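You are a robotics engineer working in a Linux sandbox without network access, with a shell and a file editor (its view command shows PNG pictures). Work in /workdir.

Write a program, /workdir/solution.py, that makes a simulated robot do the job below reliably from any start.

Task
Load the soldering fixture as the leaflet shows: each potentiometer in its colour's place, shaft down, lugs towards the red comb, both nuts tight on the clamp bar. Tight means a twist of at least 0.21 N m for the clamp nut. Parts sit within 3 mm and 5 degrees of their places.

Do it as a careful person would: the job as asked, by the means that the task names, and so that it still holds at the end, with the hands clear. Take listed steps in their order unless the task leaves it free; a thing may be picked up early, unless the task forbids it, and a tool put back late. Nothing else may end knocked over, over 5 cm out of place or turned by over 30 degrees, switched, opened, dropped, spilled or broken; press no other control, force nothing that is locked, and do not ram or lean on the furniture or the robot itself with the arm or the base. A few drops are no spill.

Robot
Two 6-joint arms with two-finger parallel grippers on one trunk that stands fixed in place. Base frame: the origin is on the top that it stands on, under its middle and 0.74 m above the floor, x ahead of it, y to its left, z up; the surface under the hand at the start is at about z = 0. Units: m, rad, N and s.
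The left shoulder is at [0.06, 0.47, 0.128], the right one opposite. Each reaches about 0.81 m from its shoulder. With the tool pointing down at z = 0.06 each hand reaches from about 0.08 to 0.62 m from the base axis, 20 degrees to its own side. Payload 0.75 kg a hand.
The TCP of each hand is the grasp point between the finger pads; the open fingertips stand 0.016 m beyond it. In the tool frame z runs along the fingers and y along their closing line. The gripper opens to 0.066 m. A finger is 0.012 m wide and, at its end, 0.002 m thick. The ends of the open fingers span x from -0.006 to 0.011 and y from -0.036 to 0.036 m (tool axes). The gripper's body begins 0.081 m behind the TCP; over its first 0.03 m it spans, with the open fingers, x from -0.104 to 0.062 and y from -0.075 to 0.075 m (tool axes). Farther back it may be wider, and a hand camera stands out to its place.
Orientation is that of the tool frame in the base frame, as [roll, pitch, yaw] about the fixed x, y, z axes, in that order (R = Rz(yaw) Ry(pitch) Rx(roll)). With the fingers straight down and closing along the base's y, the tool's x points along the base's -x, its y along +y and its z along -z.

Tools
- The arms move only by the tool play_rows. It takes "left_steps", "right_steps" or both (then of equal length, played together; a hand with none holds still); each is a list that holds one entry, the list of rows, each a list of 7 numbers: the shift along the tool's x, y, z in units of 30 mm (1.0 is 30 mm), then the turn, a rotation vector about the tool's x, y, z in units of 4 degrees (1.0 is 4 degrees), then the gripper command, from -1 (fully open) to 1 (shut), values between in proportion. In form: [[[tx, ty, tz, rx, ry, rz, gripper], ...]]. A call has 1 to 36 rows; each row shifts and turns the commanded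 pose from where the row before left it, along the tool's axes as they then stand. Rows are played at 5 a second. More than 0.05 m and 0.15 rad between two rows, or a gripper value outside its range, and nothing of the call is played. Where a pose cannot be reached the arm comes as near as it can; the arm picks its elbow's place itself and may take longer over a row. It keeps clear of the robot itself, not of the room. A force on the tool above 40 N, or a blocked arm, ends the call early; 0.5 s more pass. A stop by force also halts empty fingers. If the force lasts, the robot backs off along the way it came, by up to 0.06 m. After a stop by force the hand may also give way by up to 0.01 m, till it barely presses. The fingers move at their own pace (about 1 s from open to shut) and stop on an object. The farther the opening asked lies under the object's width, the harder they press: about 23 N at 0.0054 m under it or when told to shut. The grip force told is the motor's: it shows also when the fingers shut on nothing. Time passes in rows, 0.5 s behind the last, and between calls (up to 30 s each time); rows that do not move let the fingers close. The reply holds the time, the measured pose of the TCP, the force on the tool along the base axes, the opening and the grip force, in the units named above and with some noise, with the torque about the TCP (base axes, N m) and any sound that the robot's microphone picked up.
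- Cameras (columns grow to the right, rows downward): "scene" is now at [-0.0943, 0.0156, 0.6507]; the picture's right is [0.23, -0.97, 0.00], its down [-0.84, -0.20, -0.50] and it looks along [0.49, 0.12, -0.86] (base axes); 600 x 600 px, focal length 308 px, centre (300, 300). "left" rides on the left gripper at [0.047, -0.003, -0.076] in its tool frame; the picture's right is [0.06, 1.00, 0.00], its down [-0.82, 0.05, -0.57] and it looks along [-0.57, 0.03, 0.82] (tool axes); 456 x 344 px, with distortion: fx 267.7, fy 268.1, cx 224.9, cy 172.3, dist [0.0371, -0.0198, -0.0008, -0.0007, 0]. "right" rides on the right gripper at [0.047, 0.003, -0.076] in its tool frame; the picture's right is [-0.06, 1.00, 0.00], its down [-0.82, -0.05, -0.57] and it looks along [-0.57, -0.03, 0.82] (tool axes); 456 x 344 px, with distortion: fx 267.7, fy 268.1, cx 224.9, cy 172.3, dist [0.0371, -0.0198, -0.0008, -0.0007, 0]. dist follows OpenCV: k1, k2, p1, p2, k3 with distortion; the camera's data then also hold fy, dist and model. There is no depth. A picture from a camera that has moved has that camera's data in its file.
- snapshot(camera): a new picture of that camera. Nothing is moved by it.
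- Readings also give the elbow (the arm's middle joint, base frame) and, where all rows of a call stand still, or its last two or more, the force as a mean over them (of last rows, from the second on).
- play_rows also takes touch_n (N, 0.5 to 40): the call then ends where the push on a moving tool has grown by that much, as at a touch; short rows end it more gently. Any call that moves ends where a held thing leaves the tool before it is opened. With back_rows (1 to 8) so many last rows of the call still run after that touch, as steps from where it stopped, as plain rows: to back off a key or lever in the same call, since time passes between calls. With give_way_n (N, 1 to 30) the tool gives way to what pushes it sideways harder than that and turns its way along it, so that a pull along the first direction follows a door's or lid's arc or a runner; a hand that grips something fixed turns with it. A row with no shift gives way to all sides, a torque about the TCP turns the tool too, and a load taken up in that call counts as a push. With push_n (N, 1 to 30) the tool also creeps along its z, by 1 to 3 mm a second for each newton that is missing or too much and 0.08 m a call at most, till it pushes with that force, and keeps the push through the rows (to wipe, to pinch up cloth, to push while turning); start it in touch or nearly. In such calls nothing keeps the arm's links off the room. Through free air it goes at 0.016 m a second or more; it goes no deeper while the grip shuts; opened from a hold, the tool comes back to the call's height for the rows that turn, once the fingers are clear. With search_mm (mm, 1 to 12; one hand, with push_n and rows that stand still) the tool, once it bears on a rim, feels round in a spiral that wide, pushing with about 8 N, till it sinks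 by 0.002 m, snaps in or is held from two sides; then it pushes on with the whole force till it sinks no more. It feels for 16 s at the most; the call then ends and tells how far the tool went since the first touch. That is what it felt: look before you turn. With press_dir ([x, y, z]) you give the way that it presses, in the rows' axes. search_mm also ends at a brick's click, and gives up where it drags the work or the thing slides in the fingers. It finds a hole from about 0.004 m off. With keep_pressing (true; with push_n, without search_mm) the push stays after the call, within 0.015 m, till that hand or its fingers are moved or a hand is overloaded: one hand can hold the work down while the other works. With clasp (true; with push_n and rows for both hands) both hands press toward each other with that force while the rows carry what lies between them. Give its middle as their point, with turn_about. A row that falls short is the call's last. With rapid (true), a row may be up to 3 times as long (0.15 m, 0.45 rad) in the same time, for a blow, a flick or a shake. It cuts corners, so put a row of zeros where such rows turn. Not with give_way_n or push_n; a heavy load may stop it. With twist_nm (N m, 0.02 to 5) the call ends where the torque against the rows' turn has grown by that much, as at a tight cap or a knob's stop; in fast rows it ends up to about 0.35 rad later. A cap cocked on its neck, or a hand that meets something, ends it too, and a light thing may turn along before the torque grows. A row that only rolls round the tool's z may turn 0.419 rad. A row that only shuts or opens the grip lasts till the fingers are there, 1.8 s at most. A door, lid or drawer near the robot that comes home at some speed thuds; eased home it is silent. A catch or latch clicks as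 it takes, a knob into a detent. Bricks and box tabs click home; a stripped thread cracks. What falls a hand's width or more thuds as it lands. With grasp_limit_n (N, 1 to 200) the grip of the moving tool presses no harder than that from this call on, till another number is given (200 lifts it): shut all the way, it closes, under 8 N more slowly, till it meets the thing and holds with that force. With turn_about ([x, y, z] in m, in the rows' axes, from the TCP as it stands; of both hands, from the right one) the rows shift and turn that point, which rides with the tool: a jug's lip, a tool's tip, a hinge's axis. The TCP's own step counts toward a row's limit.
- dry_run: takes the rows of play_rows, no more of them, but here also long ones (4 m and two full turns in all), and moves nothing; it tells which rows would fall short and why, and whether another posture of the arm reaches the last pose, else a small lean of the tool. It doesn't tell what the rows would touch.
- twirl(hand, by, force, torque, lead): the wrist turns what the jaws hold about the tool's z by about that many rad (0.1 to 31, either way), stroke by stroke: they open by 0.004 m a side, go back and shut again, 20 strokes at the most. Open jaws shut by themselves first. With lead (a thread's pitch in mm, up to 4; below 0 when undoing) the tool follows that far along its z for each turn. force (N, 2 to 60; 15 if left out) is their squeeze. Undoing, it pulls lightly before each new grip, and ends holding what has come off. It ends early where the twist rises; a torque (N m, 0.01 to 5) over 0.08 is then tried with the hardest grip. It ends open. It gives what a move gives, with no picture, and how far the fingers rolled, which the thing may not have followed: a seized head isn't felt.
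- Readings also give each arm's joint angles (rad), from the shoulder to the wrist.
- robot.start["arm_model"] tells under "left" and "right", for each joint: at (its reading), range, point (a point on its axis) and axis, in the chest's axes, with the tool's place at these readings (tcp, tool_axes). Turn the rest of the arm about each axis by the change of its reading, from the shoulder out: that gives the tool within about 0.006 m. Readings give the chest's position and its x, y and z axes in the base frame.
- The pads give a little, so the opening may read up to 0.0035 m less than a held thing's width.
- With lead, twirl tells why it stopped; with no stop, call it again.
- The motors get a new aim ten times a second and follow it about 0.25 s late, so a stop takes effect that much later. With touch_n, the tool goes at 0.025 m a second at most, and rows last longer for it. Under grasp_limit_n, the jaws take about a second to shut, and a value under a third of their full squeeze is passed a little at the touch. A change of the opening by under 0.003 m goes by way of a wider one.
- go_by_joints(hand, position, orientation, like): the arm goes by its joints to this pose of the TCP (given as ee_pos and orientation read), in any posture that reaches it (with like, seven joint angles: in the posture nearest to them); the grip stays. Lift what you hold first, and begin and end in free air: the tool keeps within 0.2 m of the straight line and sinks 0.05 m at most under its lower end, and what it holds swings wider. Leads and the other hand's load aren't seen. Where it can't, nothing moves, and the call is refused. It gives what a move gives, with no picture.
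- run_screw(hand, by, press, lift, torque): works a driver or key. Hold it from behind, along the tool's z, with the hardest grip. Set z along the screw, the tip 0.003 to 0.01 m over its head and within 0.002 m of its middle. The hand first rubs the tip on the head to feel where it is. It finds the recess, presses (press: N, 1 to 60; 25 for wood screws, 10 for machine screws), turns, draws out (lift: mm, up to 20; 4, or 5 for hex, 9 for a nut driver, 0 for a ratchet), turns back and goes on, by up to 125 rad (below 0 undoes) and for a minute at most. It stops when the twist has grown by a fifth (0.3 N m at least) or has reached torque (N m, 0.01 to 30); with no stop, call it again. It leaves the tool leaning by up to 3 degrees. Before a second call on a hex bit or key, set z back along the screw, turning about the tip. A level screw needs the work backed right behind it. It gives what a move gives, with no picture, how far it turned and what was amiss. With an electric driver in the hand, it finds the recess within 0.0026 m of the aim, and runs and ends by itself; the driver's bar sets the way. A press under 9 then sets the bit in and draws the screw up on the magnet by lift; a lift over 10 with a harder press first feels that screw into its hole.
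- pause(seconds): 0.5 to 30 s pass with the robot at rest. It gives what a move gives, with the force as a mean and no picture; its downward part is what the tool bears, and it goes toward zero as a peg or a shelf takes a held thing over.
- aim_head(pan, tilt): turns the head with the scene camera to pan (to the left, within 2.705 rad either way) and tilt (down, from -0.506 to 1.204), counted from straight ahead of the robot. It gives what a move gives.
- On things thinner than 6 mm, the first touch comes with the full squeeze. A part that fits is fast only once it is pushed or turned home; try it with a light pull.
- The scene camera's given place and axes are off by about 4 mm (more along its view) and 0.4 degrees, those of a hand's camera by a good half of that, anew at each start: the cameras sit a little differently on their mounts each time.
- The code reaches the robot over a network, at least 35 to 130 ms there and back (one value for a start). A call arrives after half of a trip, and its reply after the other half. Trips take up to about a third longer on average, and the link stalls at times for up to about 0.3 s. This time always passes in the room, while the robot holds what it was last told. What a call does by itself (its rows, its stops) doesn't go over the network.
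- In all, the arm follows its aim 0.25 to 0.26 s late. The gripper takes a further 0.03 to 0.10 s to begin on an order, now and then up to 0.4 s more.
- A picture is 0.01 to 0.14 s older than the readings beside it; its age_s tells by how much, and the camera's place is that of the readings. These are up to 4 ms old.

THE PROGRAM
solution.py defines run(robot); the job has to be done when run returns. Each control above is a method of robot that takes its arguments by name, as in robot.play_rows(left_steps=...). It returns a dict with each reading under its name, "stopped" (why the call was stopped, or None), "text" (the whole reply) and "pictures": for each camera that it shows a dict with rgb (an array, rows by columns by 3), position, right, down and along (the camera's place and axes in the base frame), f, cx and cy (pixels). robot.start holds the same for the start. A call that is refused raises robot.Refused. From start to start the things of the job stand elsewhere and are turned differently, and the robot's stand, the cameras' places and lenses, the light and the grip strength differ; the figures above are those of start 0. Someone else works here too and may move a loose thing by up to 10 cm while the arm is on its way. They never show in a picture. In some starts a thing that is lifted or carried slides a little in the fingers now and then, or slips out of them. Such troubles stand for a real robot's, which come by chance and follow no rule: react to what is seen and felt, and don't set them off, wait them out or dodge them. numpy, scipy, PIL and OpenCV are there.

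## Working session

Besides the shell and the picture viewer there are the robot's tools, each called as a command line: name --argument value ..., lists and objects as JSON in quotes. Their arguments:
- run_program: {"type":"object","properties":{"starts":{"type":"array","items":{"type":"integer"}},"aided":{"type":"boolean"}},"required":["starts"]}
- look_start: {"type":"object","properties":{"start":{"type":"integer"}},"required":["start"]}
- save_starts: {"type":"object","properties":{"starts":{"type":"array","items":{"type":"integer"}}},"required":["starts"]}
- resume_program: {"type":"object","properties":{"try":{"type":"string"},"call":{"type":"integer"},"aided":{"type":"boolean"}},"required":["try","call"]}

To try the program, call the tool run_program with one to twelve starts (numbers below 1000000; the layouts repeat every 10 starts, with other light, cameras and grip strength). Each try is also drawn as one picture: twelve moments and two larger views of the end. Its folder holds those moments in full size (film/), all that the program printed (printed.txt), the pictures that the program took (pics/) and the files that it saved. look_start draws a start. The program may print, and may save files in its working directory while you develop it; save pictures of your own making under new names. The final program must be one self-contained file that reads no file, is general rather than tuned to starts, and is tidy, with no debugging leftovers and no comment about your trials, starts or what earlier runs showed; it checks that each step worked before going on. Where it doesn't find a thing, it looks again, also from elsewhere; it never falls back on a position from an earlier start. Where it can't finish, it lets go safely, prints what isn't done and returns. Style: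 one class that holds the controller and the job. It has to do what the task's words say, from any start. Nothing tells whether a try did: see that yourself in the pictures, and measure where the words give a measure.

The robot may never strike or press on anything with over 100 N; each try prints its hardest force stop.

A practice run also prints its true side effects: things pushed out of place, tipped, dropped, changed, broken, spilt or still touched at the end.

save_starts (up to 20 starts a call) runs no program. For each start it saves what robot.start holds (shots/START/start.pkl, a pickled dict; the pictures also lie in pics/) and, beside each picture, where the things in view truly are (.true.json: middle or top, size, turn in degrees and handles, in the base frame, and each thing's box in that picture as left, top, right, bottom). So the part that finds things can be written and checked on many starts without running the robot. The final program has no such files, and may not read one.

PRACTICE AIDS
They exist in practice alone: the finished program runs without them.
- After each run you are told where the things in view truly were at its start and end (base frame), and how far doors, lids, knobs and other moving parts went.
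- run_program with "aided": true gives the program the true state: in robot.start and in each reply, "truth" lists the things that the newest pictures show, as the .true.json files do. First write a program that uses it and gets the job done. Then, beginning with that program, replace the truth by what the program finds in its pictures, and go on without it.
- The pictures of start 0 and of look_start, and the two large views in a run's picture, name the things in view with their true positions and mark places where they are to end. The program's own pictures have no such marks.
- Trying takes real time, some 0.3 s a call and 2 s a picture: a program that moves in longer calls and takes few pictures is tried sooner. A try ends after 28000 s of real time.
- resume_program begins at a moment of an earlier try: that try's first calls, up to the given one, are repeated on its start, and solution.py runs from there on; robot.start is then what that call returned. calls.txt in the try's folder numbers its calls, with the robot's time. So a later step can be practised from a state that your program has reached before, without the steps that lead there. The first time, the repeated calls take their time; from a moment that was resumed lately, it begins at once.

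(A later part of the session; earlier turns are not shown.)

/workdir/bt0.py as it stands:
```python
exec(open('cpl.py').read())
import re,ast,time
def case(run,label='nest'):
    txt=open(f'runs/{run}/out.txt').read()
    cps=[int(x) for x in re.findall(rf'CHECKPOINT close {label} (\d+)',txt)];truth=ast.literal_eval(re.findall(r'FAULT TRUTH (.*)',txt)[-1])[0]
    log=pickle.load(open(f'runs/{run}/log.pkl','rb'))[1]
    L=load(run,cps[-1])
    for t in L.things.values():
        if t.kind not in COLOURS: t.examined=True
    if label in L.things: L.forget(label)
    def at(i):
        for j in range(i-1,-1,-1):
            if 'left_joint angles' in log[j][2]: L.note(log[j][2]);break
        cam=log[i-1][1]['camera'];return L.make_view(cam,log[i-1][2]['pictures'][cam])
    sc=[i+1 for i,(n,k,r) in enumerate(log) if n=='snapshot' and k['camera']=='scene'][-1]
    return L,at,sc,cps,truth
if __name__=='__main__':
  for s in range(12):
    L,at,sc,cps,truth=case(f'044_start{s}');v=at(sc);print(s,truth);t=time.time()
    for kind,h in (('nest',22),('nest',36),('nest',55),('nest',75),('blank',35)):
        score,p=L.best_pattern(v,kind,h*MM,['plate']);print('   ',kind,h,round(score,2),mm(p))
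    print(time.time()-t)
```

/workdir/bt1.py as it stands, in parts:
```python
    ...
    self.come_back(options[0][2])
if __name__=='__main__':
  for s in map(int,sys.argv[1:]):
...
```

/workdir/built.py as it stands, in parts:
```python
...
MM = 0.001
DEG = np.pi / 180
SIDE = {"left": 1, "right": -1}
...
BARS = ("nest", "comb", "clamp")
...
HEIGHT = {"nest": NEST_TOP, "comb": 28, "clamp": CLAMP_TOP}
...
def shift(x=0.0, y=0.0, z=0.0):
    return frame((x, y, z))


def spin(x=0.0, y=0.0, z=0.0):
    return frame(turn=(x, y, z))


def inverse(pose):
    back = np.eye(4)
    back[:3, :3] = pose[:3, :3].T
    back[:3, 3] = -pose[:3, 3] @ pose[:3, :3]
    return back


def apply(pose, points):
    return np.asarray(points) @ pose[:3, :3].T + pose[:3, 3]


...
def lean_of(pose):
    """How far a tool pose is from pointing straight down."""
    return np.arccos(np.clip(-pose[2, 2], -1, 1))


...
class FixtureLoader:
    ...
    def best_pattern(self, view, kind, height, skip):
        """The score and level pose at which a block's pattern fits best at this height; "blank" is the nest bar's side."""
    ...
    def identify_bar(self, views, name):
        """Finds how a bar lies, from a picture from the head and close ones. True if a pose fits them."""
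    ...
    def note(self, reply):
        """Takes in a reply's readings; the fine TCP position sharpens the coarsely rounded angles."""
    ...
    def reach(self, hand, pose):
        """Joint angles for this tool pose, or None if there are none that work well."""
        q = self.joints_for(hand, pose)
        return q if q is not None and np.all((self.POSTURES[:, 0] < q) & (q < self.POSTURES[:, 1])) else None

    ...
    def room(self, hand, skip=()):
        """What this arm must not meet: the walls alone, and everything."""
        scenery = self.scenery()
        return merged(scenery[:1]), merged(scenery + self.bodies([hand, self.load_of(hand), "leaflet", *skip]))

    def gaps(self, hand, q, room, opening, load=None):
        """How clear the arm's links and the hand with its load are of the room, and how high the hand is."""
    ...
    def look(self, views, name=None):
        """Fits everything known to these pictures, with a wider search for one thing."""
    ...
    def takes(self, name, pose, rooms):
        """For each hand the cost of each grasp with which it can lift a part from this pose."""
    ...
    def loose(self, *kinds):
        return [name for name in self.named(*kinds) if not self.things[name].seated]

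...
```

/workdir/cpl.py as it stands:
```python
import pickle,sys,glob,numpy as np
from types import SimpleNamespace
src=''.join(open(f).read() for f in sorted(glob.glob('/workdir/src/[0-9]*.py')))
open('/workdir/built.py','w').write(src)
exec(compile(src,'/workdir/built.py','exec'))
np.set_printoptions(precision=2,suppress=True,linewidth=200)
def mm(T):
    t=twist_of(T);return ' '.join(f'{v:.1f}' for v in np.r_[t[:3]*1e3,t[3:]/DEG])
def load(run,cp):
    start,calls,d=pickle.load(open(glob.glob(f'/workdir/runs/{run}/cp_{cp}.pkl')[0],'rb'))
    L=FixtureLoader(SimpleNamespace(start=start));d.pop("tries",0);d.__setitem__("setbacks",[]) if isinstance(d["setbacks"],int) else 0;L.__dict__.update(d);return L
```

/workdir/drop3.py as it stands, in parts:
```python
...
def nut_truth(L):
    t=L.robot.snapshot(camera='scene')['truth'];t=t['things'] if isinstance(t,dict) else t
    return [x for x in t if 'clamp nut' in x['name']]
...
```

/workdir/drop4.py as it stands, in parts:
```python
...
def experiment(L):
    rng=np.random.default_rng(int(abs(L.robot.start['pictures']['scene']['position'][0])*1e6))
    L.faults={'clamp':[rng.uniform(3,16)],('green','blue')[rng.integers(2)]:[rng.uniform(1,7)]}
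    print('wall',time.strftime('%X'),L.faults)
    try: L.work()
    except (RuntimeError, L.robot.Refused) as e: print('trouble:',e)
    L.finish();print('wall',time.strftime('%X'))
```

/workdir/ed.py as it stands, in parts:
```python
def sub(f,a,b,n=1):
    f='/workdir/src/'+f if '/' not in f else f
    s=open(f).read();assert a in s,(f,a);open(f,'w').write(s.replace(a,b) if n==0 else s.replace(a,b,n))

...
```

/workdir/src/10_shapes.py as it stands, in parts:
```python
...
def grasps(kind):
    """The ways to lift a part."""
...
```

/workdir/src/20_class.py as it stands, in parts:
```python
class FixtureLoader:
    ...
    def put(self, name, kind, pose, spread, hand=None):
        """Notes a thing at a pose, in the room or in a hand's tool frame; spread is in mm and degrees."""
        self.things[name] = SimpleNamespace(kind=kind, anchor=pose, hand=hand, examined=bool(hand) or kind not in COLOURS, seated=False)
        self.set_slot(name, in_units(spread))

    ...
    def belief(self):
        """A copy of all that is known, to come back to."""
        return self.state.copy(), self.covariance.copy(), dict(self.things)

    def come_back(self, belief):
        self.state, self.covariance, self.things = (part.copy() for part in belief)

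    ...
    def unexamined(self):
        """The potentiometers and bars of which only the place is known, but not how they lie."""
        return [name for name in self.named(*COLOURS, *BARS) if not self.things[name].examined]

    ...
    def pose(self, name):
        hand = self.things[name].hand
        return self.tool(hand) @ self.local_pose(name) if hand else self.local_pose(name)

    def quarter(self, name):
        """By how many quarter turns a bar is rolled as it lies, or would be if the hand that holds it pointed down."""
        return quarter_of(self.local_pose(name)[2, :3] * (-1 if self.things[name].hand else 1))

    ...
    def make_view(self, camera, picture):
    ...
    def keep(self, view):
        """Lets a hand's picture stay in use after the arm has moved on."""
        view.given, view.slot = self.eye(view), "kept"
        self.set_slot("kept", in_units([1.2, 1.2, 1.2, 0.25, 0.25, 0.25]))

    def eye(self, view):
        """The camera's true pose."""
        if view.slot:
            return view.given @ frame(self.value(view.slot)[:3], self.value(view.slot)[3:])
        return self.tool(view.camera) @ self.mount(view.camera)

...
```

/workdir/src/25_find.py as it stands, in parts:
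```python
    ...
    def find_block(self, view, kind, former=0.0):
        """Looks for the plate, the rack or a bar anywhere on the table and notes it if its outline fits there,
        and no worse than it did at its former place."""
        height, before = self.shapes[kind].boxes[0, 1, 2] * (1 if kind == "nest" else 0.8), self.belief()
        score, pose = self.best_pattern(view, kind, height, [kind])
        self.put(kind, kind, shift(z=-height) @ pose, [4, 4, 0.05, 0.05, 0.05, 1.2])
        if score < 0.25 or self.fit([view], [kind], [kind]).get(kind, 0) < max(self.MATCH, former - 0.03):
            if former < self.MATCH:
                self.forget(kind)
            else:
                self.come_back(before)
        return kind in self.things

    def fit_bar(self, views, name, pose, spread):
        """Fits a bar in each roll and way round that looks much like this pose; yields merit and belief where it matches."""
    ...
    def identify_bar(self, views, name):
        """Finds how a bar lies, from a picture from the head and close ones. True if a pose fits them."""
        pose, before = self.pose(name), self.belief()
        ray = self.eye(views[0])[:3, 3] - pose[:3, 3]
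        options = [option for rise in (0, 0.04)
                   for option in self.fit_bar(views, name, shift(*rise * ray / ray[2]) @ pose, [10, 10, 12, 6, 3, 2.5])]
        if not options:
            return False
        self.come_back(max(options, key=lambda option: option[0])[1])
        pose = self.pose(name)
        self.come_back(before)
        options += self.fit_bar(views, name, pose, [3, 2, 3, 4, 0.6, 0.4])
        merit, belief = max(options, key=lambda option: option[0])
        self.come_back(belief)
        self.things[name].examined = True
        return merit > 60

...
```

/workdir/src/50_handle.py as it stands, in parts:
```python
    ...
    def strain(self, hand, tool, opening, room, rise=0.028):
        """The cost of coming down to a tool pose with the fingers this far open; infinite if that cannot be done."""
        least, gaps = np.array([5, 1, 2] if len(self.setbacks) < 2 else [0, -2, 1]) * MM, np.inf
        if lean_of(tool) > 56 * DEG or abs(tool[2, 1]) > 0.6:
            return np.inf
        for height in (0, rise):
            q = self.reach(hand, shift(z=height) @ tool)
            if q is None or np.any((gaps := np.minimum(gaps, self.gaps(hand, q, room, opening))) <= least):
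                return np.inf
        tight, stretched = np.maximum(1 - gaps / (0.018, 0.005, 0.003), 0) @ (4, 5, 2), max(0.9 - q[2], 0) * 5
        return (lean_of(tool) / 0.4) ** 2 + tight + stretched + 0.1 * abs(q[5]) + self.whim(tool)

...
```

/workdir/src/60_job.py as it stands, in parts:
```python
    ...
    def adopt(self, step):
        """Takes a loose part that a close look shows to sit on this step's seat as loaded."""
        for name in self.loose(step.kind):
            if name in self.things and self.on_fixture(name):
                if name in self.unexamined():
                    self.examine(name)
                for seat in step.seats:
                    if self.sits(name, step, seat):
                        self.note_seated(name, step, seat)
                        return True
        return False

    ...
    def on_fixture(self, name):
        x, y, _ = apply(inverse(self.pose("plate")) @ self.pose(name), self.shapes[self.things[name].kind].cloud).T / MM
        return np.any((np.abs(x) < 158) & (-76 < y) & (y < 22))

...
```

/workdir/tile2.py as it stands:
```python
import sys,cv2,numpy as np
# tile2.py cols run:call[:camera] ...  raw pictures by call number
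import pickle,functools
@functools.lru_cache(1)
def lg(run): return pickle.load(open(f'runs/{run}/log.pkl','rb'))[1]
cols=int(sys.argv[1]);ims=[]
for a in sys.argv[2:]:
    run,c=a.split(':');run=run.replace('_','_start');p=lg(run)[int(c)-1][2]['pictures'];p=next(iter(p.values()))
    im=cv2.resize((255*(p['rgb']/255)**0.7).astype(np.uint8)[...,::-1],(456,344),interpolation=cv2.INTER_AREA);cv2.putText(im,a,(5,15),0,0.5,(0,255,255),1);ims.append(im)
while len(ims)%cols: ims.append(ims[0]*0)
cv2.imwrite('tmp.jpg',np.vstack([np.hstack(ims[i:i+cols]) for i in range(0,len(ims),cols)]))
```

View /workdir/tmp.jpg

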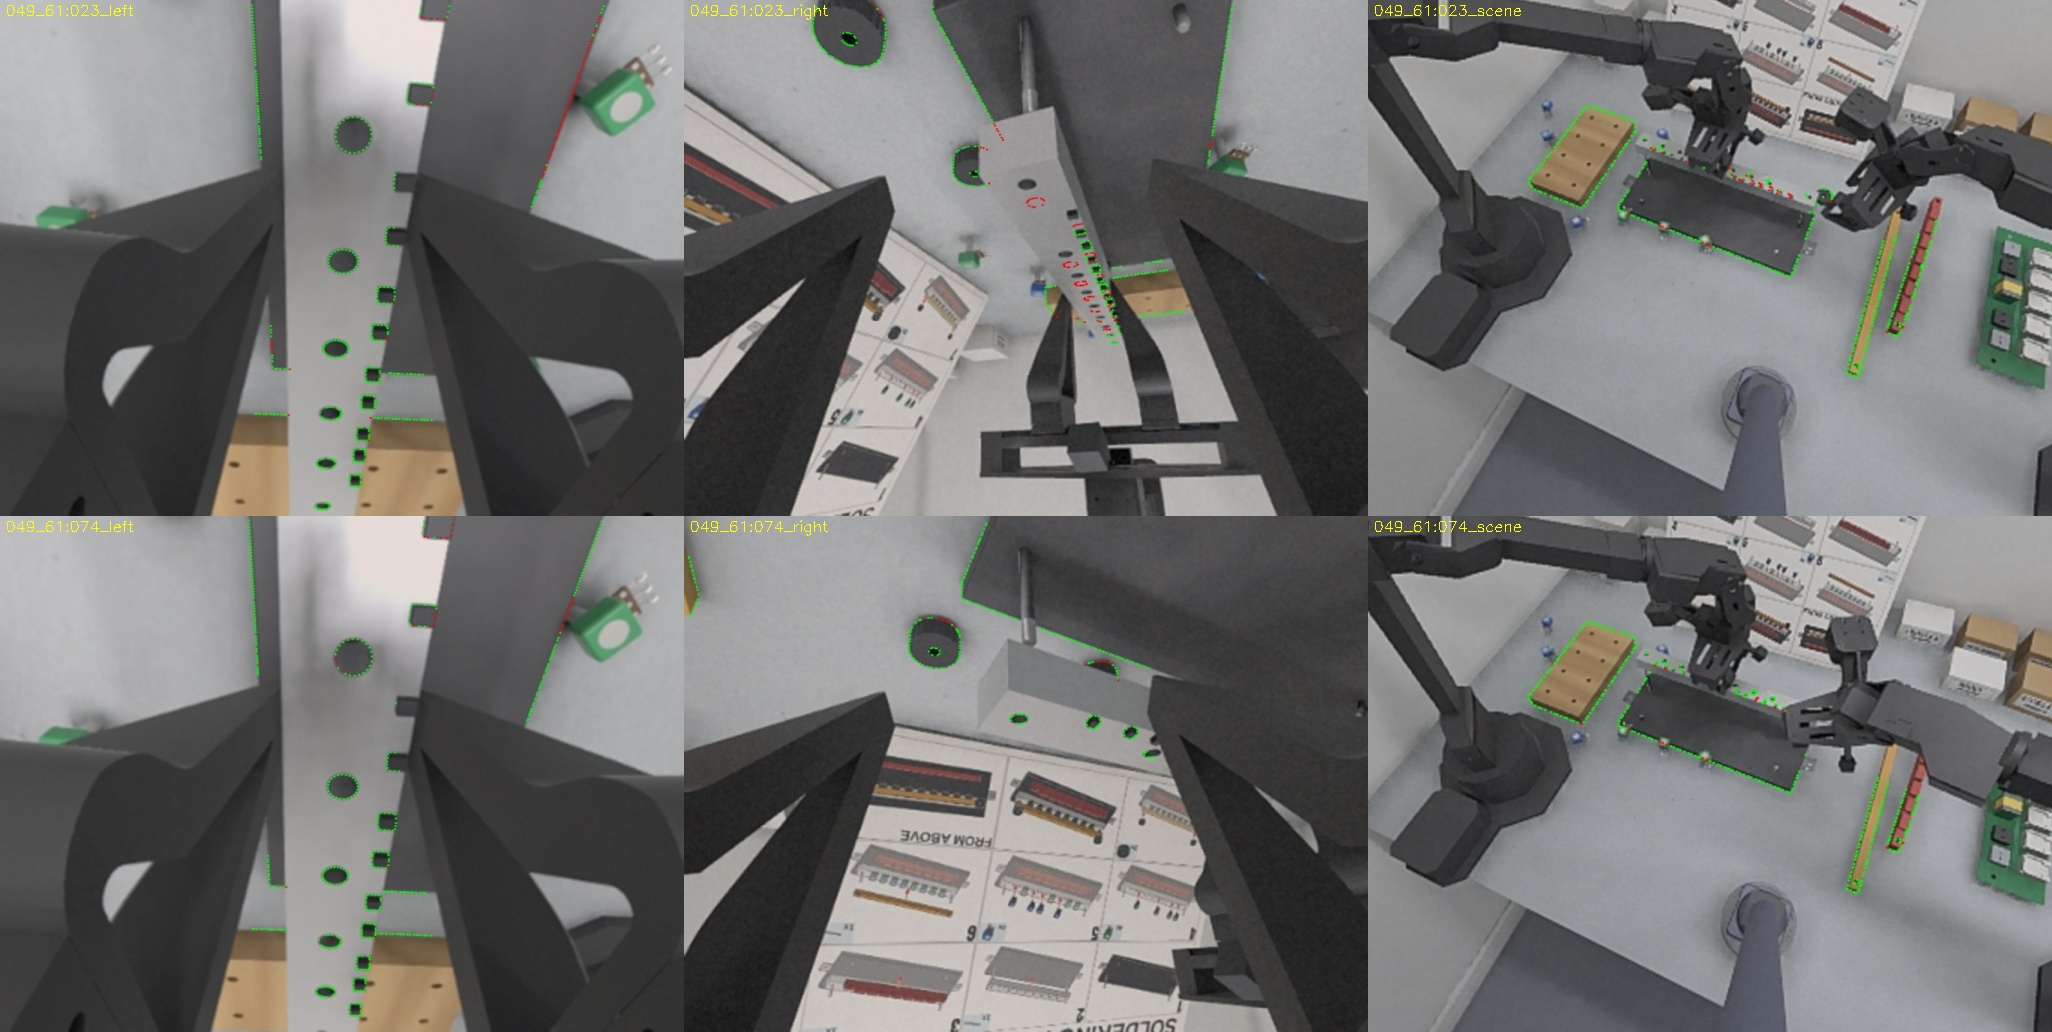

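```bash
cd /workdir && awk '/^FAULT/{c++} c==2' runs/049_start66/out.txt | grep -v "glide\|route" | head -22 | cut -c1-330; echo; awk '/^FAULT/{c++} c==2' runs/049_start67/out.txt | grep -v "glide\|route" | head -22 | cut -c1-250
```

```text
FAULT at [0.349, 0.1331, 0.095] 0.0
   !! play_rows ['t: 963.2']
trouble: the left arm stopped: FAULT: the held thing left the tool
[501 963s] CHECKPOINT recover 501
[503 966s]   grip left 0.025 0.0252 0.0
[508 976s]   fit 173 ['scene'] {'plate': 0.79, 'rack': 0.99, 'comb': 0.89, 'nest': 0.6, 'nut 9': 1.0, 'nut 10': 1.0}
[508 976s]   pattern scene clamp 0.69 392.00 130.00 11.20 0.00 0.00 -87.50
[508 976s]   fit 174 ['scene'] {'clamp': 0.91}
[508 976s] SURVEY {'plate': [347.0, 133.0, -0.0], 'leaflet': [513.0, 135.0, 3.0], 'rack': [338.0, 409.0, 0.0], 'nut 9': [431.0, 97.0, -0.0], 'nut 10': [197.0, 164.0, 0.0], 'clamp': [392.0, 130.0, 0.0]}
[508 976s] CHECKPOINT advance 10 508
[510 982s]   grip left 0.066 0.066 0.1
[511 982s]   fit 175 ['left'] {'plate': 0.87, 'rack': 1.0, 'comb': 0.86, 'nest': 0.78, 'green 1': 0.15, 'green 4': 0.12, 'blue 6': 0.13, 'nut 9': 0.86} dl 0.59 -0.01 -0.02 -0.05 0.01 0.01
[513 984s]   fit 176 ['left'] {'plate': 1.0, 'comb': 0.81, 'nest': 0.9, 'green 3': 0.25, 'green 4': 0.03, 'blue 5': 0.09, 'blue 6': 0.15, 'blue 8': 0.14, 'nut 9': 0.97} dl 0.30 -0.07 -0.19 0.07 0.00 0.05
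[515 987s]   fit 177 ['left'] {'plate': 0.85, 'comb': 0.8, 'nest': 0.83, 'blue 5': 0.26, 'blue 7': 0.32, 'blue 8': 0.06, 'nut 9': 0.92, 'green 14': 0.34} dl 0.01 0.06 -0.49 0.31 0.13 0.06
trouble: the green potentiometer for place 1 does not sit right
[515 987s] CHECKPOINT recover 515
[518 992s]   fit 178 ['scene'] {'plate': 0.78, 'rack': 0.99, 'comb': 0.88, 'nest': 0.62, 'nut 9': 1.0, 'nut 10': 1.0}
[518 992s]   pattern scene clamp 0.69 392.00 130.00 11.20 0.00 0.00 -87.50
[518 992s]   fit 179 ['scene'] {'clamp': 0.91}
[518 992s] SURVEY {'plate': [347.0, 133.0, -0.0], 'leaflet': [513.0, 135.0, 3.0], 'rack': [338.0, 409.0, 0.0], 'green 1': [353.0, 244.0, 0.0], 'green 3': [355.0, 147.0, 0.0], 'green 4': [354.0, 214.0, 0.0], 'blue 5': [355.0, 84.0, 0.0], 'blue 6': [354.0, 180.0, 0.0], 'blue 7': [354.0, 21.0, 0.0], 'blue 8': [354.0, 117.0, 0.0], '
[518 992s] CHECKPOINT advance 2 518
[520 998s]   fit 180 ['left'] {'plate': 0.65, 'rack': 1.0, 'comb': 0.88, 'nest': 0.34, 'clamp': 0.04} dl 0.06 -0.12 0.10 -0.03 -0.08 -0.11

FAULT at [0.3428, 0.1683, 0.1066] 0.0
   !! play_rows ['t: 877.9']
trouble: the left arm stopped: FAULT: the held thing left the tool
[498 878s] CHECKPOINT recover 498
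[500 881s]   grip left 0.025 0.025 0.1
[504 887s]   fit 169 ['scene'] {'plate': 0.95, 'rack': 0.99, 'comb': 0.75, 'nest': 0.53, 'nut 9': 1.0, 'nut 10': 1.0}
[504 887s]   pattern scene clamp 0.33 370.00 190.00 11.20 0.00 0.00 47.50
[504 887s]   fit 170 ['scene'] {'clamp': 0.77}
[504 887s] SURVEY {'plate': [344.0, 192.0, 0.0], 'leaflet': [528.0, 196.0, -4.0], 'rack': [333.0, 467.0, 0.0], 'blue 8': [468.0, 198.0, 0.0], 'nut 9': [363.0, -212.0, 0.0], 'nut 10': [146.0, 182.0, 0.0], 'clamp': [369.0, 190.0, -0.0]}
[504 887s] CHECKPOINT advance 10 504
[507 893s]   grip left 0.066 0.0657 0.1
[508 893s]   fit 171 ['left'] {'plate': 0.62, 'comb': 0.64, 'nest': 0.72, 'green 2': 0.94, 'green 3': 0.93, 'blue 5': 0.98, 'blue 7': 0.75, 'blue 11': 0.03, 'blue 12': 0.74} dl 0.12 0.01 -0.14 0.05 0.04 -0.07
[510 896s]   fit 172 ['left'] {'plate': 0.7} dl -0.24 0.08 -0.02 -0.01 -0.02 0.05
[510 896s]   fit 173 ['scene', 'left', 'left'] {'clamp': 0.36} dl 0.00 0.00 0.00 0.00 0.00 0.00
[510 896s]   fit 174 ['scene', 'left', 'left'] {'clamp': 0.25} dl 0.00 0.00 0.00 0.00 0.00 0.00
[510 896s]   fit 175 ['scene', 'left', 'left'] {'clamp': 0.29} dl 0.00 0.00 0.00 0.00 0.00 0.00
[510 896s]   fit 176 ['scene', 'left', 'left'] {'clamp': 0.27} dl 0.00 0.00 0.00 0.00 0.00 0.00
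[510 896s] identify clamp False q 0 [369.3  189.52   7.  ] [ 0. -0. 47.]
trouble: a clamp part was not where it had been seen
[510 896s] CHECKPOINT recover 510
[513 901s]   fit 177 ['scene'] {'plate': 0.95, 'rack': 0.99, 'comb': 0.78, 'nest': 0.42, 'nut 9': 1.0, 'nut 10': 1.0}
[513 901s]   pattern scene clamp 0.32 370.00 190.00 11.20 0.00 0.00 47.50
```

```bash
cd /workdir && awk '/^FAULT/{c++} c==2' runs/049_start64/out.txt | grep -v "glide\|route" | head -70 | grep -v "fit.*'scene', 'left', 'left'" | cut -c1-220; python tile2.py 3 049_67:504 049_67:508 049_67:510 049_64:599 049_64:600 049_64:602 2>&1 | tail -1
```

```text
FAULT at [0.3285, 0.0699, 0.1389] 0.0
   !! play_rows ['t: 1050.8']
trouble: the left arm stopped: FAULT: the held thing left the tool
[560 1051s] CHECKPOINT recover 560
[562 1054s]   grip left 0.025 0.0251 0.1
[565 1058s]   fit 256 ['scene'] {'plate': 0.93, 'rack': 0.99, 'nest': 0.46, 'nut 9': 1.0, 'nut 10': 1.0, 'comb': 0.7}
[565 1058s]   pattern scene clamp 0.46 340.00 36.00 11.20 0.00 0.00 15.00
[565 1058s]   fit 257 ['scene'] {'clamp': 0.68}
[565 1058s] SURVEY {'plate': [337.0, 134.0, 0.0], 'leaflet': [530.0, 137.0, -9.0], 'rack': [273.0, 451.0, 0.0], 'nut 9': [412.0, 100.0, 0.0], 'nut 10': [158.0, 204.0, 0.0], 'clamp': [342.0, 36.0, 0.0]}
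[565 1058s] CHECKPOINT advance 10 565
[568 1065s]   grip left 0.066 0.0657 0.1
[569 1065s]   fit 258 ['left'] {'plate': 0.6, 'nest': 0.74, 'blue 5': 0.97, 'blue 6': 0.84, 'nut 9': 0.63, 'comb': 0.6, 'blue 14': 0.51} dl 0.07 0.16 -0.06 0.11 -0.14 -0.09
[571 1068s]   fit 259 ['left'] {'plate': 0.48, 'nest': 0.75, 'green 1': 0.06, 'nut 9': 0.95, 'blue 14': 0.61} dl -0.07 0.08 0.88 0.00 0.03 -0.20
[571 1068s] identify clamp True q 1 [324.17  37.36  49.52] [65.26 -2.84 14.42]
[571 1068s] SITS clamp False 89.64 -14.14 0.58 47.75 57.37 92.93
[571 1068s] SITS clamp False -89.64 14.14 0.58 53.56 -44.58 -65.28
[572 1073s]   grip left 0.025 0.0256 0.1
[575 1077s]   fit 266 ['left', 'scene'] {'plate': 0.97, 'nest': 0.74, 'comb': 0.81, 'blue 14': 0.87, 'clamp': 0.54, 'rack': 0.98, 'nut 10': 1.0} dl -0.01 -0.35 -0.31 0.21 0.21 -0.05
trouble: the clamp part has been moved
[575 1077s] CHECKPOINT recover 575
[579 1084s]   fit 267 ['scene'] {'plate': 0.93, 'rack': 0.99, 'nest': 0.47, 'nut 9': 1.0, 'nut 10': 1.0, 'comb': 0.7}
[579 1084s]   pattern scene clamp 0.46 340.00 36.00 11.20 0.00 0.00 15.00
[579 1084s]   fit 268 ['scene'] {'clamp': 0.62}
[579 1084s] SURVEY {'plate': [337.0, 134.0, 0.0], 'leaflet': [530.0, 137.0, -9.0], 'rack': [273.0, 451.0, 0.0], 'nut 9': [412.0, 100.0, 0.0], 'nut 10': [158.0, 204.0, 0.0], 'clamp': [342.0, 36.0, 0.0]}
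[579 1084s] CHECKPOINT advance 10 579
[582 1091s]   grip left 0.066 0.0657 0.1
[583 1091s]   fit 269 ['left'] {'plate': 0.63, 'nest': 0.77, 'blue 5': 0.97, 'blue 6': 0.83, 'nut 9': 0.59, 'comb': 0.49, 'blue 14': 0.52} dl -0.13 0.42 0.29 0.11 -0.07 0.01
[585 1094s]   fit 270 ['left'] {'plate': 0.45, 'nest': 0.75, 'green 1': 0.06, 'nut 9': 0.94, 'blue 14': 0.62} dl -0.28 -0.20 0.56 0.02 0.01 -0.13
[585 1094s] identify clamp False q 0 [342.26  36.01   7.  ] [ 0.    0.   14.44]
trouble: a clamp part was not where it had been seen
[585 1094s] CHECKPOINT recover 585
[588 1100s]   fit 275 ['scene'] {'plate': 0.93, 'rack': 0.99, 'nest': 0.49, 'nut 9': 1.0, 'nut 10': 1.0, 'comb': 0.7}
[588 1100s]   pattern scene clamp 0.46 340.00 36.00 11.20 0.00 0.00 15.00
[588 1100s]   fit 276 ['scene'] {'clamp': 0.65}
[588 1100s] SURVEY {'plate': [337.0, 134.0, 0.0], 'leaflet': [530.0, 137.0, -9.0], 'rack': [273.0, 451.0, 0.0], 'nut 9': [412.0, 100.0, 0.0], 'nut 10': [158.0, 204.0, 0.0], 'clamp': [342.0, 36.0, 0.0]}
[588 1100s] CHECKPOINT advance 10 588
[591 1105s]   fit 277 ['left'] {'plate': 0.79, 'nest': 0.62, 'green 1': 0.15, 'blue 5': 0.87, 'comb': 0.52, 'blue 14': 0.0} dl -0.38 0.24 -0.06 0.14 -0.09 -0.12
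[593 1108s]   fit 278 ['left'] {'plate': 0.47, 'nest': 0.3, 'green 1': 0.37, 'blue 5': 0.94, 'nut 9': 1.0, 'blue 14': 0.0} dl -0.19 0.37 0.72 0.04 -0.10 -0.01
[593 1108s] identify clamp True q 2 [324.74  35.71  49.62] [137.22  -3.13  14.36]
[593 1108s] SITS clamp False 92.93 -13.52 8.75 92.33 116.64 48.18
[593 1108s] SITS clamp False -92.93 13.52 8.75 110.96 -87.83 -31.12
trouble: no hand can move the clamp part
[593 1108s] CHECKPOINT recover 593
[597 1116s]   fit 285 ['scene'] {'plate': 0.98, 'rack': 1.0, 'nest': 0.45, 'nut 9': 1.0, 'nut 10': 1.0, 'comb': 0.72, 'clamp': 0.88}
[597 1116s]   pattern scene clamp 0.46 340.00 36.00 11.20 0.00 0.00 15.00
[597 1116s]   fit 286 ['scene'] {'clamp': 0.65}
[597 1116s] SURVEY {'plate': [337.0, 134.0, 0.0], 'leaflet': [530.0, 137.0, -9.0], 'rack': [273.0, 451.0, 0.0], 'nut 9': [412.0, 100.0, 0.0], 'nut 10': [158.0, 204.0, 0.0], 'clamp': [323.0, 40.0, 55.0]}
[597 1116s] CHECKPOINT advance 10 597
[600 1121s]   fit 287 ['left'] {'plate': 0.67, 'nest': 0.77, 'green 1': 0.27, 'blue 5': 0.96, 'blue 6': 1.0, 'nut 9': 0.77, 'comb': 0.68, 'blue 14': 0.61} dl -0.58 -0.38 -0.19 0.13 -0.15 0.00
[602 1125s]   fit 288 ['left'] {'plate': 0.7, 'nest': 0.53, 'green 1': 0.33, 'blue 5': 0.81, 'blue 6': 1.0, 'nut 9': 1.0, 'comb': 0.91, 'blue 14': 0.43} dl 0.40 -0.17 -0.11 0.06 -0.22 0.10
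StopIteration
```

```bash
cd /workdir && python tile2.py 3 049_67:504 049_67:508 049_67:510 049_64:597 049_64:600 049_64:602 2>&1 | tail -1; cat bt5.py
```

```text
exec(open('bt0.py').read().split("if __name__")[0])
def test(L,views,name):
    log=[];f=L.fit_bar
    def g(*a):
        for o in f(*a): log.append((round(o[0]),L.quarter(name),round(np.arctan2(L.pose(name)[1,0],L.pose(name)[0,0])/DEG)));yield o
        log.append('|')
    L.fit_bar=g;t=time.time();r=L.identify_bar(views,name)
    print('   ',r,'q',L.quarter(name),apply(L.pose(name),(0,0,HEIGHT[name]*MM/2))*1e3,Rotation.from_matrix(L.pose(name)[:3,:3]).as_euler('xyz')/DEG,round(time.time()-t),'s')
    k=len(log)-1-log[-2::-1].index('|') if r else 0
    print('      wide',sorted([x for x in log[:k] if x!='|'])[::-1][:3],'narrow',sorted([x for x in log[k:] if x!='|'])[::-1][:3],flush=True)
for s in map(int,sys.argv[1:]):
    L,at,sc,cps,truth=case(f'044_start{s}');v=at(sc);print(s,truth)
    score,p=L.best_pattern(v,'blank',0.03,['plate']);L.put('nest','nest',p@shift(z=-0.022),[0]*6);L.things['nest'].examined=False
    views=[v]
    for c in cps:
        if len(views)>1: L.keep(views[-1])
        views.append(at(c));L.look(views[-1:])
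    test(L,views,'nest')
```

View /workdir/tmp.jpg

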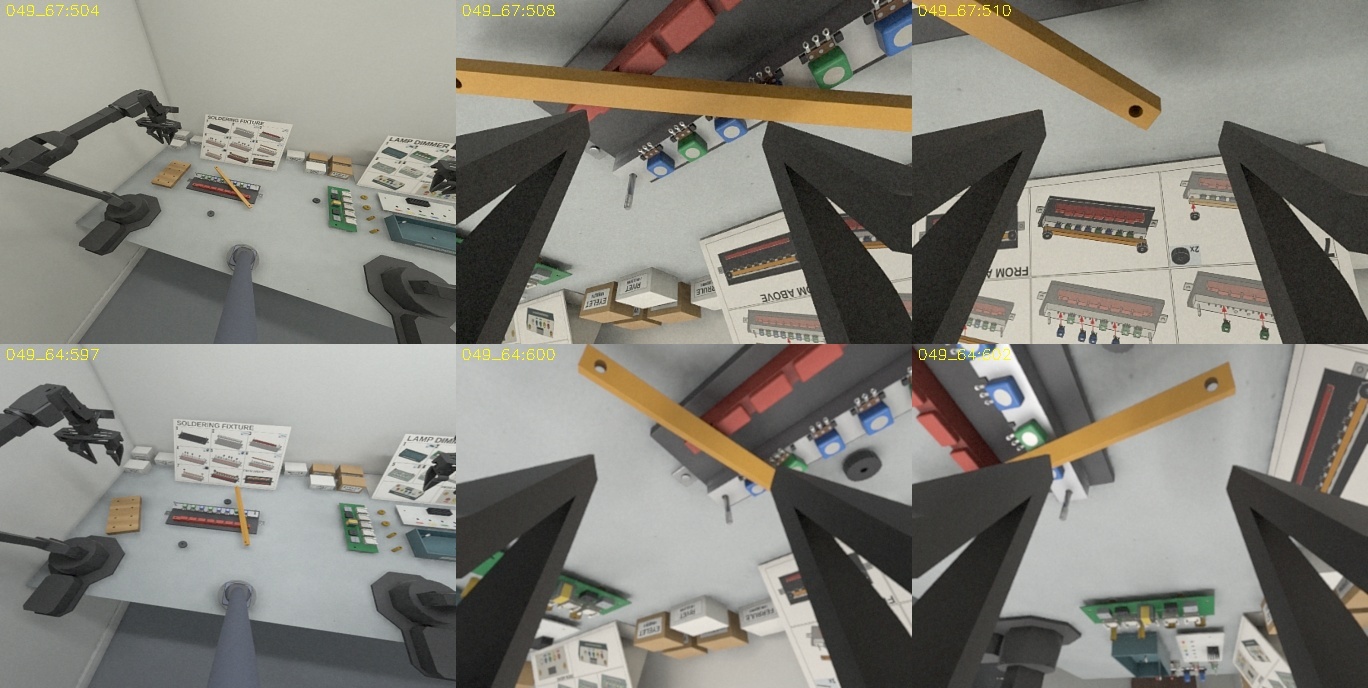

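```bash
cd /workdir && cat > ct.py <<'EOF'
exec(open('cpl.py').read())
import time,re
def replay(run,cp):
    log=pickle.load(open(f'runs/{run}/log.pkl','rb'))[1];L=load(run,cp)
    def at(i):
        for j in range(i-1,-1,-1):
            if 'left_joint angles' in log[j][2]: L.note(log[j][2]);break
        cam=log[i-1][1]['camera'];return L.make_view(cam,log[i-1][2]['pictures'][cam])
    snaps=[(i+1,k['camera']) for i,(n,k,r) in enumerate(log) if n=='snapshot' and i>=cp]
    return L,at,snaps
def show(L,name): return f"q{L.quarter(name)} {apply(L.pose(name),(0,0,HEIGHT[name]*MM/2))*1e3} {Rotation.from_matrix(L.pose(name)[:3,:3]).as_euler('xyz')/DEG}"
if __name__=='__main__':
  for run,cp in (('049_start67',504),('049_start64',565),('049_start64',579)):
    L,at,snaps=replay(run,cp);print(run,snaps[:3],show(L,'clamp'))
    v=at(snaps[0][0])
    for skip in (['clamp'],['plate',*BARS]):
        s,p=L.best_pattern(v,'clamp',0.0112,skip);print('  pattern',skip,round(s,2),mm(p))
    views=[v]
    for c,_ in snaps[1:3]:
        if len(views)>1: L.keep(views[-1])
        views.append(at(c));L.look(views[-1:])
    b=L.belief()
    for how in ('as is','unmasked'):
        L.come_back(b)
        if how=='unmasked': L.put('clamp','clamp',shift(z=-0.0112)@p,[0]*6)
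        t=time.time();r=L.identify_bar(views,'clamp');print('  ',how,r,show(L,'clamp'),round(time.time()-t))
EOF
python ct.py
```

```text
049_start67 [(505, 'scene'), (508, 'left'), (510, 'left')] q0 [369.3  189.53   7.  ] [ 0. -0. 47.]
  pattern ['clamp'] 0.33 370.0 190.0 11.2 0.0 0.0 47.5
  pattern ['plate', 'nest', 'comb', 'clamp'] 0.64 334.0 154.0 11.2 0.0 0.0 47.5
   as is False q0 [369.3  189.52   7.  ] [ 0. -0. 47.] 1
   unmasked True q0 [317.03 153.26  48.8 ] [-5.54 -3.71 48.04] 1
049_start64 [(566, 'scene'), (569, 'left'), (571, 'left')] q0 [341.79  35.84   7.  ] [ 0.    0.   14.44]
  pattern ['clamp'] 0.46 340.0 36.0 11.2 0.0 0.0 15.0
  pattern ['plate', 'nest', 'comb', 'clamp'] 0.75 340.0 36.0 11.2 0.0 0.0 15.0
   as is False q0 [341.79  35.83   7.  ] [ 0.    0.   14.44] 1
   unmasked True q1 [323.85  37.36  49.66] [65.06 -2.94 14.5 ] 1
049_start64 [(580, 'scene'), (583, 'left'), (585, 'left')] q0 [342.26  36.01   7.  ] [ 0.    0.   14.44]
  pattern ['clamp'] 0.46 340.0 36.0 11.2 0.0 0.0 15.0
  pattern ['plate', 'nest', 'comb', 'clamp'] 0.75 340.0 36.0 11.2 0.0 0.0 15.0
   as is False q0 [342.26  36.01   7.  ] [ 0.    0.   14.44] 1
   unmasked False q0 [340.  36.   7.] [ 0.  0. 15.] 1
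```

```bash
cd /workdir && cp -r src src_049 && python - <<'EOF'
from ed import *
sub('src/25_find.py','score, pose = self.best_pattern(view, kind, height, [kind])\n        self.put(kind, kind, shift(z=-height)','score, pose = self.best_pattern(view, kind, height, {kind, "plate", *BARS} - set(self.loose(*BARS)) | {kind})\n        self.put(kind, kind, shift(z=-height)')
sub('src/25_find.py','''        options = [option for rise in (0, 0.04)
                   for option in self.fit_bar(views, name, shift(*rise * ray / ray[2]) @ pose, [10, 10, 12, 6, 3, 2.5])]
''','''        guesses = [shift(*rise * ray / ray[2]) @ pose @ half @ spin(x=roll) @ inverse(half) for rise, roll in product((0, 0.04), (0, np.pi / 4))]
        options = [option for guess in guesses for option in self.fit_bar(views, name, guess, [12, 10, 12, 8, 3, 2.5])]
''')
sub('src/25_find.py','''        pose, before = self.pose(name), self.belief()
        ray = self.eye(views[0])''','''        pose, before, half = self.pose(name), self.belief(), shift(z=HEIGHT[name] * MM / 2)
        ray = self.eye(views[0])''')
EOF
cat > ct2.py <<'EOF'
exec(open('ct.py').read().split("if __name__")[0])
for run,cp in (('049_start67',504),('049_start66',508),('049_start64',565),('049_start64',579),('049_start64',588)):
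    L,at,snaps=replay(run,cp);print(run,snaps[:3],show(L,'clamp'))
    if '66' in run:
        v=at(508);L.find_block(v,'clamp');print(show(L,'clamp'));continue
    v=at(snaps[0][0]);L.find_block(v,'clamp');L.things['clamp'].examined=False
    views=[v]
    for c,_ in snaps[1:3]:
        if len(views)>1: L.keep(views[-1])
        views.append(at(c));L.look(views[-1:])
    t=time.time();r=L.identify_bar(views,'clamp');print('  ',r,show(L,'clamp'),round(time.time()-t))
    if r:
        rooms={h:L.room(h,['clamp',*SIDE]) for h in SIDE}
        for sb in (1,3):
            L.setbacks=[np.eye(4)]*sb;print('   takes',{h:len(v) for h,v in L.takes('clamp',L.pose('clamp'),rooms).items()})
        if '64' in run:
          for k,g in enumerate(grasps('clamp')):
            tool=L.pose('clamp')@g.pose;q=L.reach('left',tool)
            if abs(tool[2,1])<0.75 and lean_of(tool)<56*DEG and q is not None: print('     ',k,round(lean_of(tool)/DEG),round(tool[2,1],2),g.pinch[0,3]*1e3,L.gaps('left',q,rooms['left'],0.025)*1e3)
EOF
python ct2.py | awk '/^     /{n++; if(n>14) next} !/^     /{n=0} {print}'
```

```text
049_start67 [(505, 'scene'), (508, 'left'), (510, 'left')] q0 [369.3  189.53   7.  ] [ 0. -0. 47.]
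   True q0 [316.52 153.45  49.5 ] [-5.9  -3.67 48.  ] 2
   takes {'left': 38, 'right': 8}
   takes {'left': 38, 'right': 8}
049_start66 [(511, 'left'), (513, 'left'), (515, 'left')] q0 [391.94 129.96   7.  ] [ -0.   -0.  -86.3]
q0 [390.77 130.39   7.  ] [ -0.    -0.   -86.38]
049_start64 [(566, 'scene'), (569, 'left'), (571, 'left')] q0 [341.79  35.84   7.  ] [ 0.    0.   14.44]
   True q0 [325.39  36.28  48.53] [-41.72  -3.07  14.52] 2
   takes {'left': 0, 'right': 0}
   takes {'left': 0, 'right': 0}
      0 42 -0.66 0.0 [30.   -1.12 35.52]
      2 42 -0.66 0.0 [30.   -2.15 35.39]
      4 44 -0.66 0.0 [30.   -2.66 34.77]
      6 48 -0.66 0.0 [30.   -3.4  34.34]
      8 53 -0.66 0.0 [30.   -3.64 34.11]
      9 42 0.66 0.0 [30.   -1.12 35.52]
      10 42 0.66 0.0 [30.   -2.15 35.39]
      15 52 0.66 0.0 [30.   -2.66 34.14]
      18 42 -0.66 -15.5 [30.    2.76 34.69]
      26 52 0.66 -15.5 [30.    0.28 33.31]
      28 42 -0.66 15.5 [30.   -3.08 36.35]
      29 42 -0.66 15.5 [30.   -2.6  36.22]
      30 44 -0.66 15.5 [30.   -2.97 35.6 ]
      31 48 -0.66 15.5 [30.   -3.45 35.17]
049_start64 [(580, 'scene'), (583, 'left'), (585, 'left')] q0 [342.26  36.01   7.  ] [ 0.    0.   14.44]
   True q0 [325.23  36.39  48.79] [-41.67  -2.99  14.5 ] 2
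   takes {'left': 0, 'right': 0}
   takes {'left': 0, 'right': 0}
      0 42 -0.66 0.0 [30.   -0.78 35.79]
      2 42 -0.66 0.0 [30.   -2.   35.65]
      4 44 -0.66 0.0 [30.   -2.95 35.03]
      6 48 -0.66 0.0 [30.  -3.3 34.6]
      8 53 -0.66 0.0 [30.   -3.4  34.38]
      9 42 0.66 0.0 [30.   -0.78 35.79]
      10 42 0.66 0.0 [30.   -2.   35.65]
      15 52 0.66 0.0 [30.   -2.49 34.41]
      18 42 -0.66 -15.5 [30.    3.01 34.98]
      26 52 0.66 -15.5 [30.   0.4 33.6]
      28 42 -0.66 15.5 [30.   -2.91 36.6 ]
      29 42 -0.66 15.5 [30.   -2.36 36.46]
      30 44 -0.66 15.5 [30.   -2.66 35.84]
      31 48 -0.66 15.5 [30.   -3.17 35.41]
049_start64 [(589, 'scene'), (591, 'left'), (593, 'left')] q0 [341.72  35.72   7.  ] [ 0.    0.   14.51]
   True q0 [325.    35.86  49.02] [-42.04  -3.1   14.35] 2
   takes {'left': 0, 'right': 0}
   takes {'left': 0, 'right': 0}
      0 42 -0.67 0.0 [30.   -0.62 35.95]
      2 42 -0.67 0.0 [30.   -1.75 35.83]
      4 44 -0.67 0.0 [30.   -2.6  35.21]
      6 48 -0.67 0.0 [30.   -3.17 34.78]
      8 53 -0.67 0.0 [30.   -3.8  34.56]
      9 42 0.67 0.0 [30.   -0.62 35.95]
      15 52 0.67 0.0 [30.   -2.32 34.58]
      18 42 -0.67 -15.5 [30.    3.42 35.11]
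      26 52 0.67 -15.5 [30.    0.04 33.74]
      28 42 -0.67 15.5 [30.   -2.75 36.79]
      29 42 -0.67 15.5 [30.   -2.43 36.67]
      30 44 -0.67 15.5 [30.   -3.01 36.05]
      31 48 -0.67 15.5 [30.   -3.45 35.62]
      32 53 -0.67 15.5 [30.   -3.23 35.4 ]
```

```bash
cd /workdir && python - <<'EOF'
from ed import *
sub('src/25_find.py','{kind, "plate", *BARS} - set(self.loose(*BARS)) | {kind})','[kind, "plate", *set(BARS) - set(self.loose(*BARS))])')
sub('src/50_handle.py','abs(tool[2, 1]) > 0.6:','abs(tool[2, 1]) > 0.72:')
sub('src/60_job.py','if name in self.things and self.on_fixture(name):\n                if name in self.unexamined():','if name in self.things and (name in BARS or self.on_fixture(name)):\n                if name in self.unexamined():')
EOF
awk '/^FAULT/{c++} c==2' runs/049_start69/out.txt | grep -v "glide\|route" | grep -v "fit.*'scene', 'left', 'left'\|pattern\|CHECKP\|SURVEY\|fit [0-9]* \['scene'\]" | sed -e "s/'plate': [0-9.]*, //; s/'rack': [0-9.]*, //; s/'\(green\|blue\|nut\) [0-9]*': [0-9.]*,\? \?//g; s/ d[lr] [-0-9. ]*/ /g" | head -90 | cut -c1-170
```

```text
FAULT at [0.3479, 0.1304, 0.0981] 0.0
   !! play_rows ['t: 893.4']
trouble: the left arm stopped: FAULT: the held thing left the tool
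[505 896s]   grip left 0.025 0.0251 0.0
[512 913s]   grip left 0.066 0.066 0.1
[513 913s]   fit 157 ['left'] {'comb': 0.67, 'nest': 0.86, } 
[515 916s]   fit 158 ['left'] {'nest': 0.85, } 
[517 919s]   fit 159 ['left'] {'nest': 0.87, } 
[517 919s] SITS green 2 True 0.42 -0.52 0.19 -0.50 -0.54 -0.03
[517 919s] SITS green 11 True 0.34 -0.27 0.25 -1.00 0.02 -0.08
[517 919s] SITS green 1 True 0.37 0.14 0.10 -0.48 -0.19 -0.31
[517 919s] SITS green 4 True 0.09 -0.38 0.18 -0.60 0.27 0.08
[517 919s] SITS blue 8 True -0.21 -0.30 0.13 -0.22 0.83 -0.11
[517 919s] SITS blue 6 True 0.35 -0.45 0.30 -0.31 -1.20 0.03
[517 919s] SITS blue 12 True -0.33 -0.49 0.24 -0.29 -0.13 -0.26
[517 919s] SITS blue 7 True 0.38 -0.02 0.22 -0.35 -0.11 -0.16
[521 926s]   fit 160 ['left'] {'nest': 0.84, } 
[523 929s]   fit 161 ['left'] {'nest': 0.91, } 
[523 929s] identify clamp True q 0 [389.87 147.27  17.5 ] [ -1.86  -0.53 -88.77]
[523 929s] plan clamp () False 2.0
[523 929s] plan clamp ['nut 10', 'nut 9'] False 1.1
[523 929s] BLOCKER clamp None
trouble: no hand can move the clamp part
[528 942s]   fit 170 ['left'] {'nest': 0.86, } 
[530 944s]   fit 171 ['left'] {'nest': 0.87, } 
[532 947s]   fit 172 ['left'] {'comb': 0.42, 'nest': 0.89, } 
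[532 947s] SITS green 2 True 0.25 -0.36 0.13 -0.21 -0.29 -0.16
[532 947s] SITS green 11 True 1.15 -0.00 0.33 -0.43 -1.53 0.25
[532 947s] SITS green 1 True 0.17 -0.15 0.06 -0.93 0.10 -0.26
[532 947s] SITS green 4 True 0.18 -0.36 0.11 -0.60 0.09 -0.12
[532 947s] SITS blue 8 True 0.15 -0.49 0.22 -0.36 0.12 -0.04
[532 947s] SITS blue 6 True 0.11 -0.07 0.01 0.12 -0.86 -0.23
[532 947s] SITS blue 12 True 0.01 -0.36 0.12 -0.13 -0.81 0.04
[532 947s] SITS blue 7 True 0.50 0.15 0.16 -0.10 -0.25 -0.53
[536 954s]   fit 173 ['left'] {'nest': 0.91, } 
[538 958s]   fit 174 ['left'] {'nest': 0.85, } 
[538 958s] identify clamp True q 0 [391.12 146.37  16.42] [  0.22   0.41 -88.25]
[538 958s] plan clamp 391.14 146.42 9.42 0.49 0.15 -88.25 left grasp 74.90 0.00 20.00 -180.00 0.00 0.00 DRAG [ 0.03 -0.03  0.  ] 17.7
[539 976s]   grip left 0.025 0.0246 0.0
[542 981s]   fit 181 ['left', 'scene'] {'comb': 0.72, 'nest': 0.42, 'clamp': 0.96, } 
[547 988s]  settled 0.07 -0.47 -0.11 0.40 0.00 0.07
[548 989s]   grip left 0 0.0133 23.8
[549 992s]  touched clamp 0.64 -2.51 -3.54 -0.26 0.28 0.18 z 8.2 push -1.2
[549 992s] release clamp 0.03 -0.06 -3.60 0.01 0.28 0.10
[550 993s]   grip left 0.025 0.0253 0.1
[551 995s] plan clamp 415.86 119.29 11.79 1.05 -0.31 -88.33 left grasp 4.12 0.00 19.41 -0.00 -170.00 -0.00 seat 0.5
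[554 1003s]   fit 182 ['left', 'scene'] {'nest': 0.5, 'clamp': 0.46, 'comb': 0.67, } 
trouble: the clamp part has been moved
[560 1017s]   grip left 0.066 0.0655 0.0
[561 1017s]   fit 185 ['left'] {'nest': 0.85, } 
[563 1019s]   fit 186 ['left'] {'nest': 0.85, } 
[565 1022s]   fit 187 ['left'] {'nest': 0.9, } 
[565 1022s] SITS green 2 True 0.40 -0.52 0.30 -0.24 -0.69 -0.42
[565 1022s] SITS green 11 True 0.86 -0.20 0.34 -0.66 -1.22 -0.17
[565 1022s] SITS green 1 True 0.31 -0.03 -0.11 -0.64 -0.22 -0.21
[565 1022s] SITS green 4 True -0.18 -0.28 0.12 -0.40 0.65 -0.15
[565 1022s] SITS blue 8 True 0.01 -0.61 0.15 -0.49 0.28 -0.01
[565 1022s] SITS blue 6 True 0.04 -0.20 0.04 0.10 -0.83 0.01
[565 1022s] SITS blue 12 True -0.13 -0.45 0.10 -0.21 -0.66 0.28
[565 1022s] SITS blue 7 True 0.64 0.22 -0.14 -0.21 -0.46 -0.32
[569 1028s]   fit 188 ['left'] {'nest': 0.83, } 
[571 1032s]   fit 189 ['left'] {'nest': 0.88, } 
[571 1032s] identify clamp True q 0 [416.72 119.55   5.31] [  1.78   0.05 -88.11]
[571 1032s] plan clamp 416.94 119.57 -1.69 1.46 -1.33 -88.10 left grasp -2.60 0.00 20.00 -180.00 0.00 0.00 seat 0.5
[572 1036s]   grip left 0.025 0.0255 0.1
[575 1040s]   fit 196 ['left', 'scene'] {'nest': 0.47, 'clamp': 0.99, 'comb': 0.67, } 
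[577 1044s]  settled 0.09 0.14 -0.50 0.08 -0.02 -0.15
[578 1045s]   grip left 0 0.0133 24.3
[584 1055s]   fit 197 ['left', 'right', 'scene'] {'comb': 0.82, 'nest': 0.53, 'clamp': 0.85, } dr -0.66 -0.11 0.30 0.02 0.02 0.01 | in hand -2.05 -0.11 -0.08 -0.10 -0.29 
[588 1058s]   fit 198 ['left', 'right', 'scene'] {'comb': 0.8, 'nest': 0.36, 'clamp': 0.88, } dr -0.00 0.12 0.06 -0.03 0.04 -0.02 | in hand -0.26 0.06 -0.25 0.07 0.05 -0.
[591 1063s]  settled 0.28 -0.26 0.05 0.31 0.18 0.01
[592 1065s]  touched clamp 0.96 0.93 4.48 0.40 -0.25 -0.18 z 65.7 push 13.7
[593 1067s]  touched clamp -0.07 0.95 1.52 0.23 -0.13 0.08 z 78.7 push -4.2
[597 1069s]   fit 199 ['left', 'right', 'scene'] {'comb': 0.8, 'nest': 0.29, 'clamp': 0.88, } dr -0.01 -0.08 0.06 -0.01 0.01 0.01 | in hand -0.50 0.02 -0.23 0.09 0.35 0.0
[600 1073s]  settled 0.05 0.28 -1.42 0.46 0.13 -0.10
[601 1075s]  touched clamp 0.15 1.00 4.25 0.30 0.07 -0.15 z 65.4 push 12.1
[602 1077s]  touched clamp 0.97 1.81 0.85 0.03 -0.02 -0.03 z 78.0 push -3.4
[606 1079s]   fit 200 ['left', 'right', 'scene'] {'comb': 0.82, 'nest': 0.58, 'clamp': 0.82, } dr 0.21 -0.00 0.07 -0.01 0.02 -0.00 | in hand 0.07 -0.03 0.06 -0.09 0.02 0.
[607 1082s]  settled 0.27 -0.21 -1.71 -0.15 -0.15 0.03
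[608 1084s]  touched clamp 0.28 -0.24 4.27 0.03 -0.32 0.00 z 65.4 push 15.9
[609 1086s]  touched clamp 0.01 -0.12 0.40 0.14 -0.32 0.02 z 77.6 push -2.0
[613 1088s]   fit 201 ['left', 'right', 'scene'] {'comb': 0.83, 'nest': 0.59, 'clamp': 0.86, } dr 0.00 0.07 -0.03 -0.01 -0.01 0.00 | in hand 0.30 0.02 0.10 0.05 0.49 0.02
[619 1095s]  settled 0.46 0.01 -0.82 -0.62 -0.36 -0.37
[620 1097s]  touched clamp 0.94 0.71 4.72 0.12 -0.20 -0.23 z 65.9 push 15.4
[621 1099s]  touched clamp -0.28 0.91 -0.94 0.20 -0.12 -0.10 z 76.2 push -2.2
[625 1100s]   fit 202 ['left', 'right', 'scene'] {'comb': 0.82, 'nest': 0.49, 'clamp': 0.86, } dr -0.06 -0.07 -0.03 0.02 -0.02 0.01 | in hand 0.37 -0.00 0.20 0.03 0.36 -0
[630 1107s]  settled 0.40 -0.84 1.27 0.22 -0.10 -0.09
[631 1109s]  touched clamp -0.48 0.39 4.55 0.33 -0.04 0.15 z 65.7 push 14.1
[632 1111s]  touched clamp -0.55 0.06 1.03 0.31 0.09 0.24 z 78.2 push -3.2
[636 1113s]   fit 203 ['left', 'right', 'scene'] {'comb': 0.87, 'nest': 0.57, 'clamp': 0.87, } dr 0.01 -0.02 0.01 0.00 -0.00 0.00 | in hand -0.32 0.02 0.10 0.02 0.22 0.04
```

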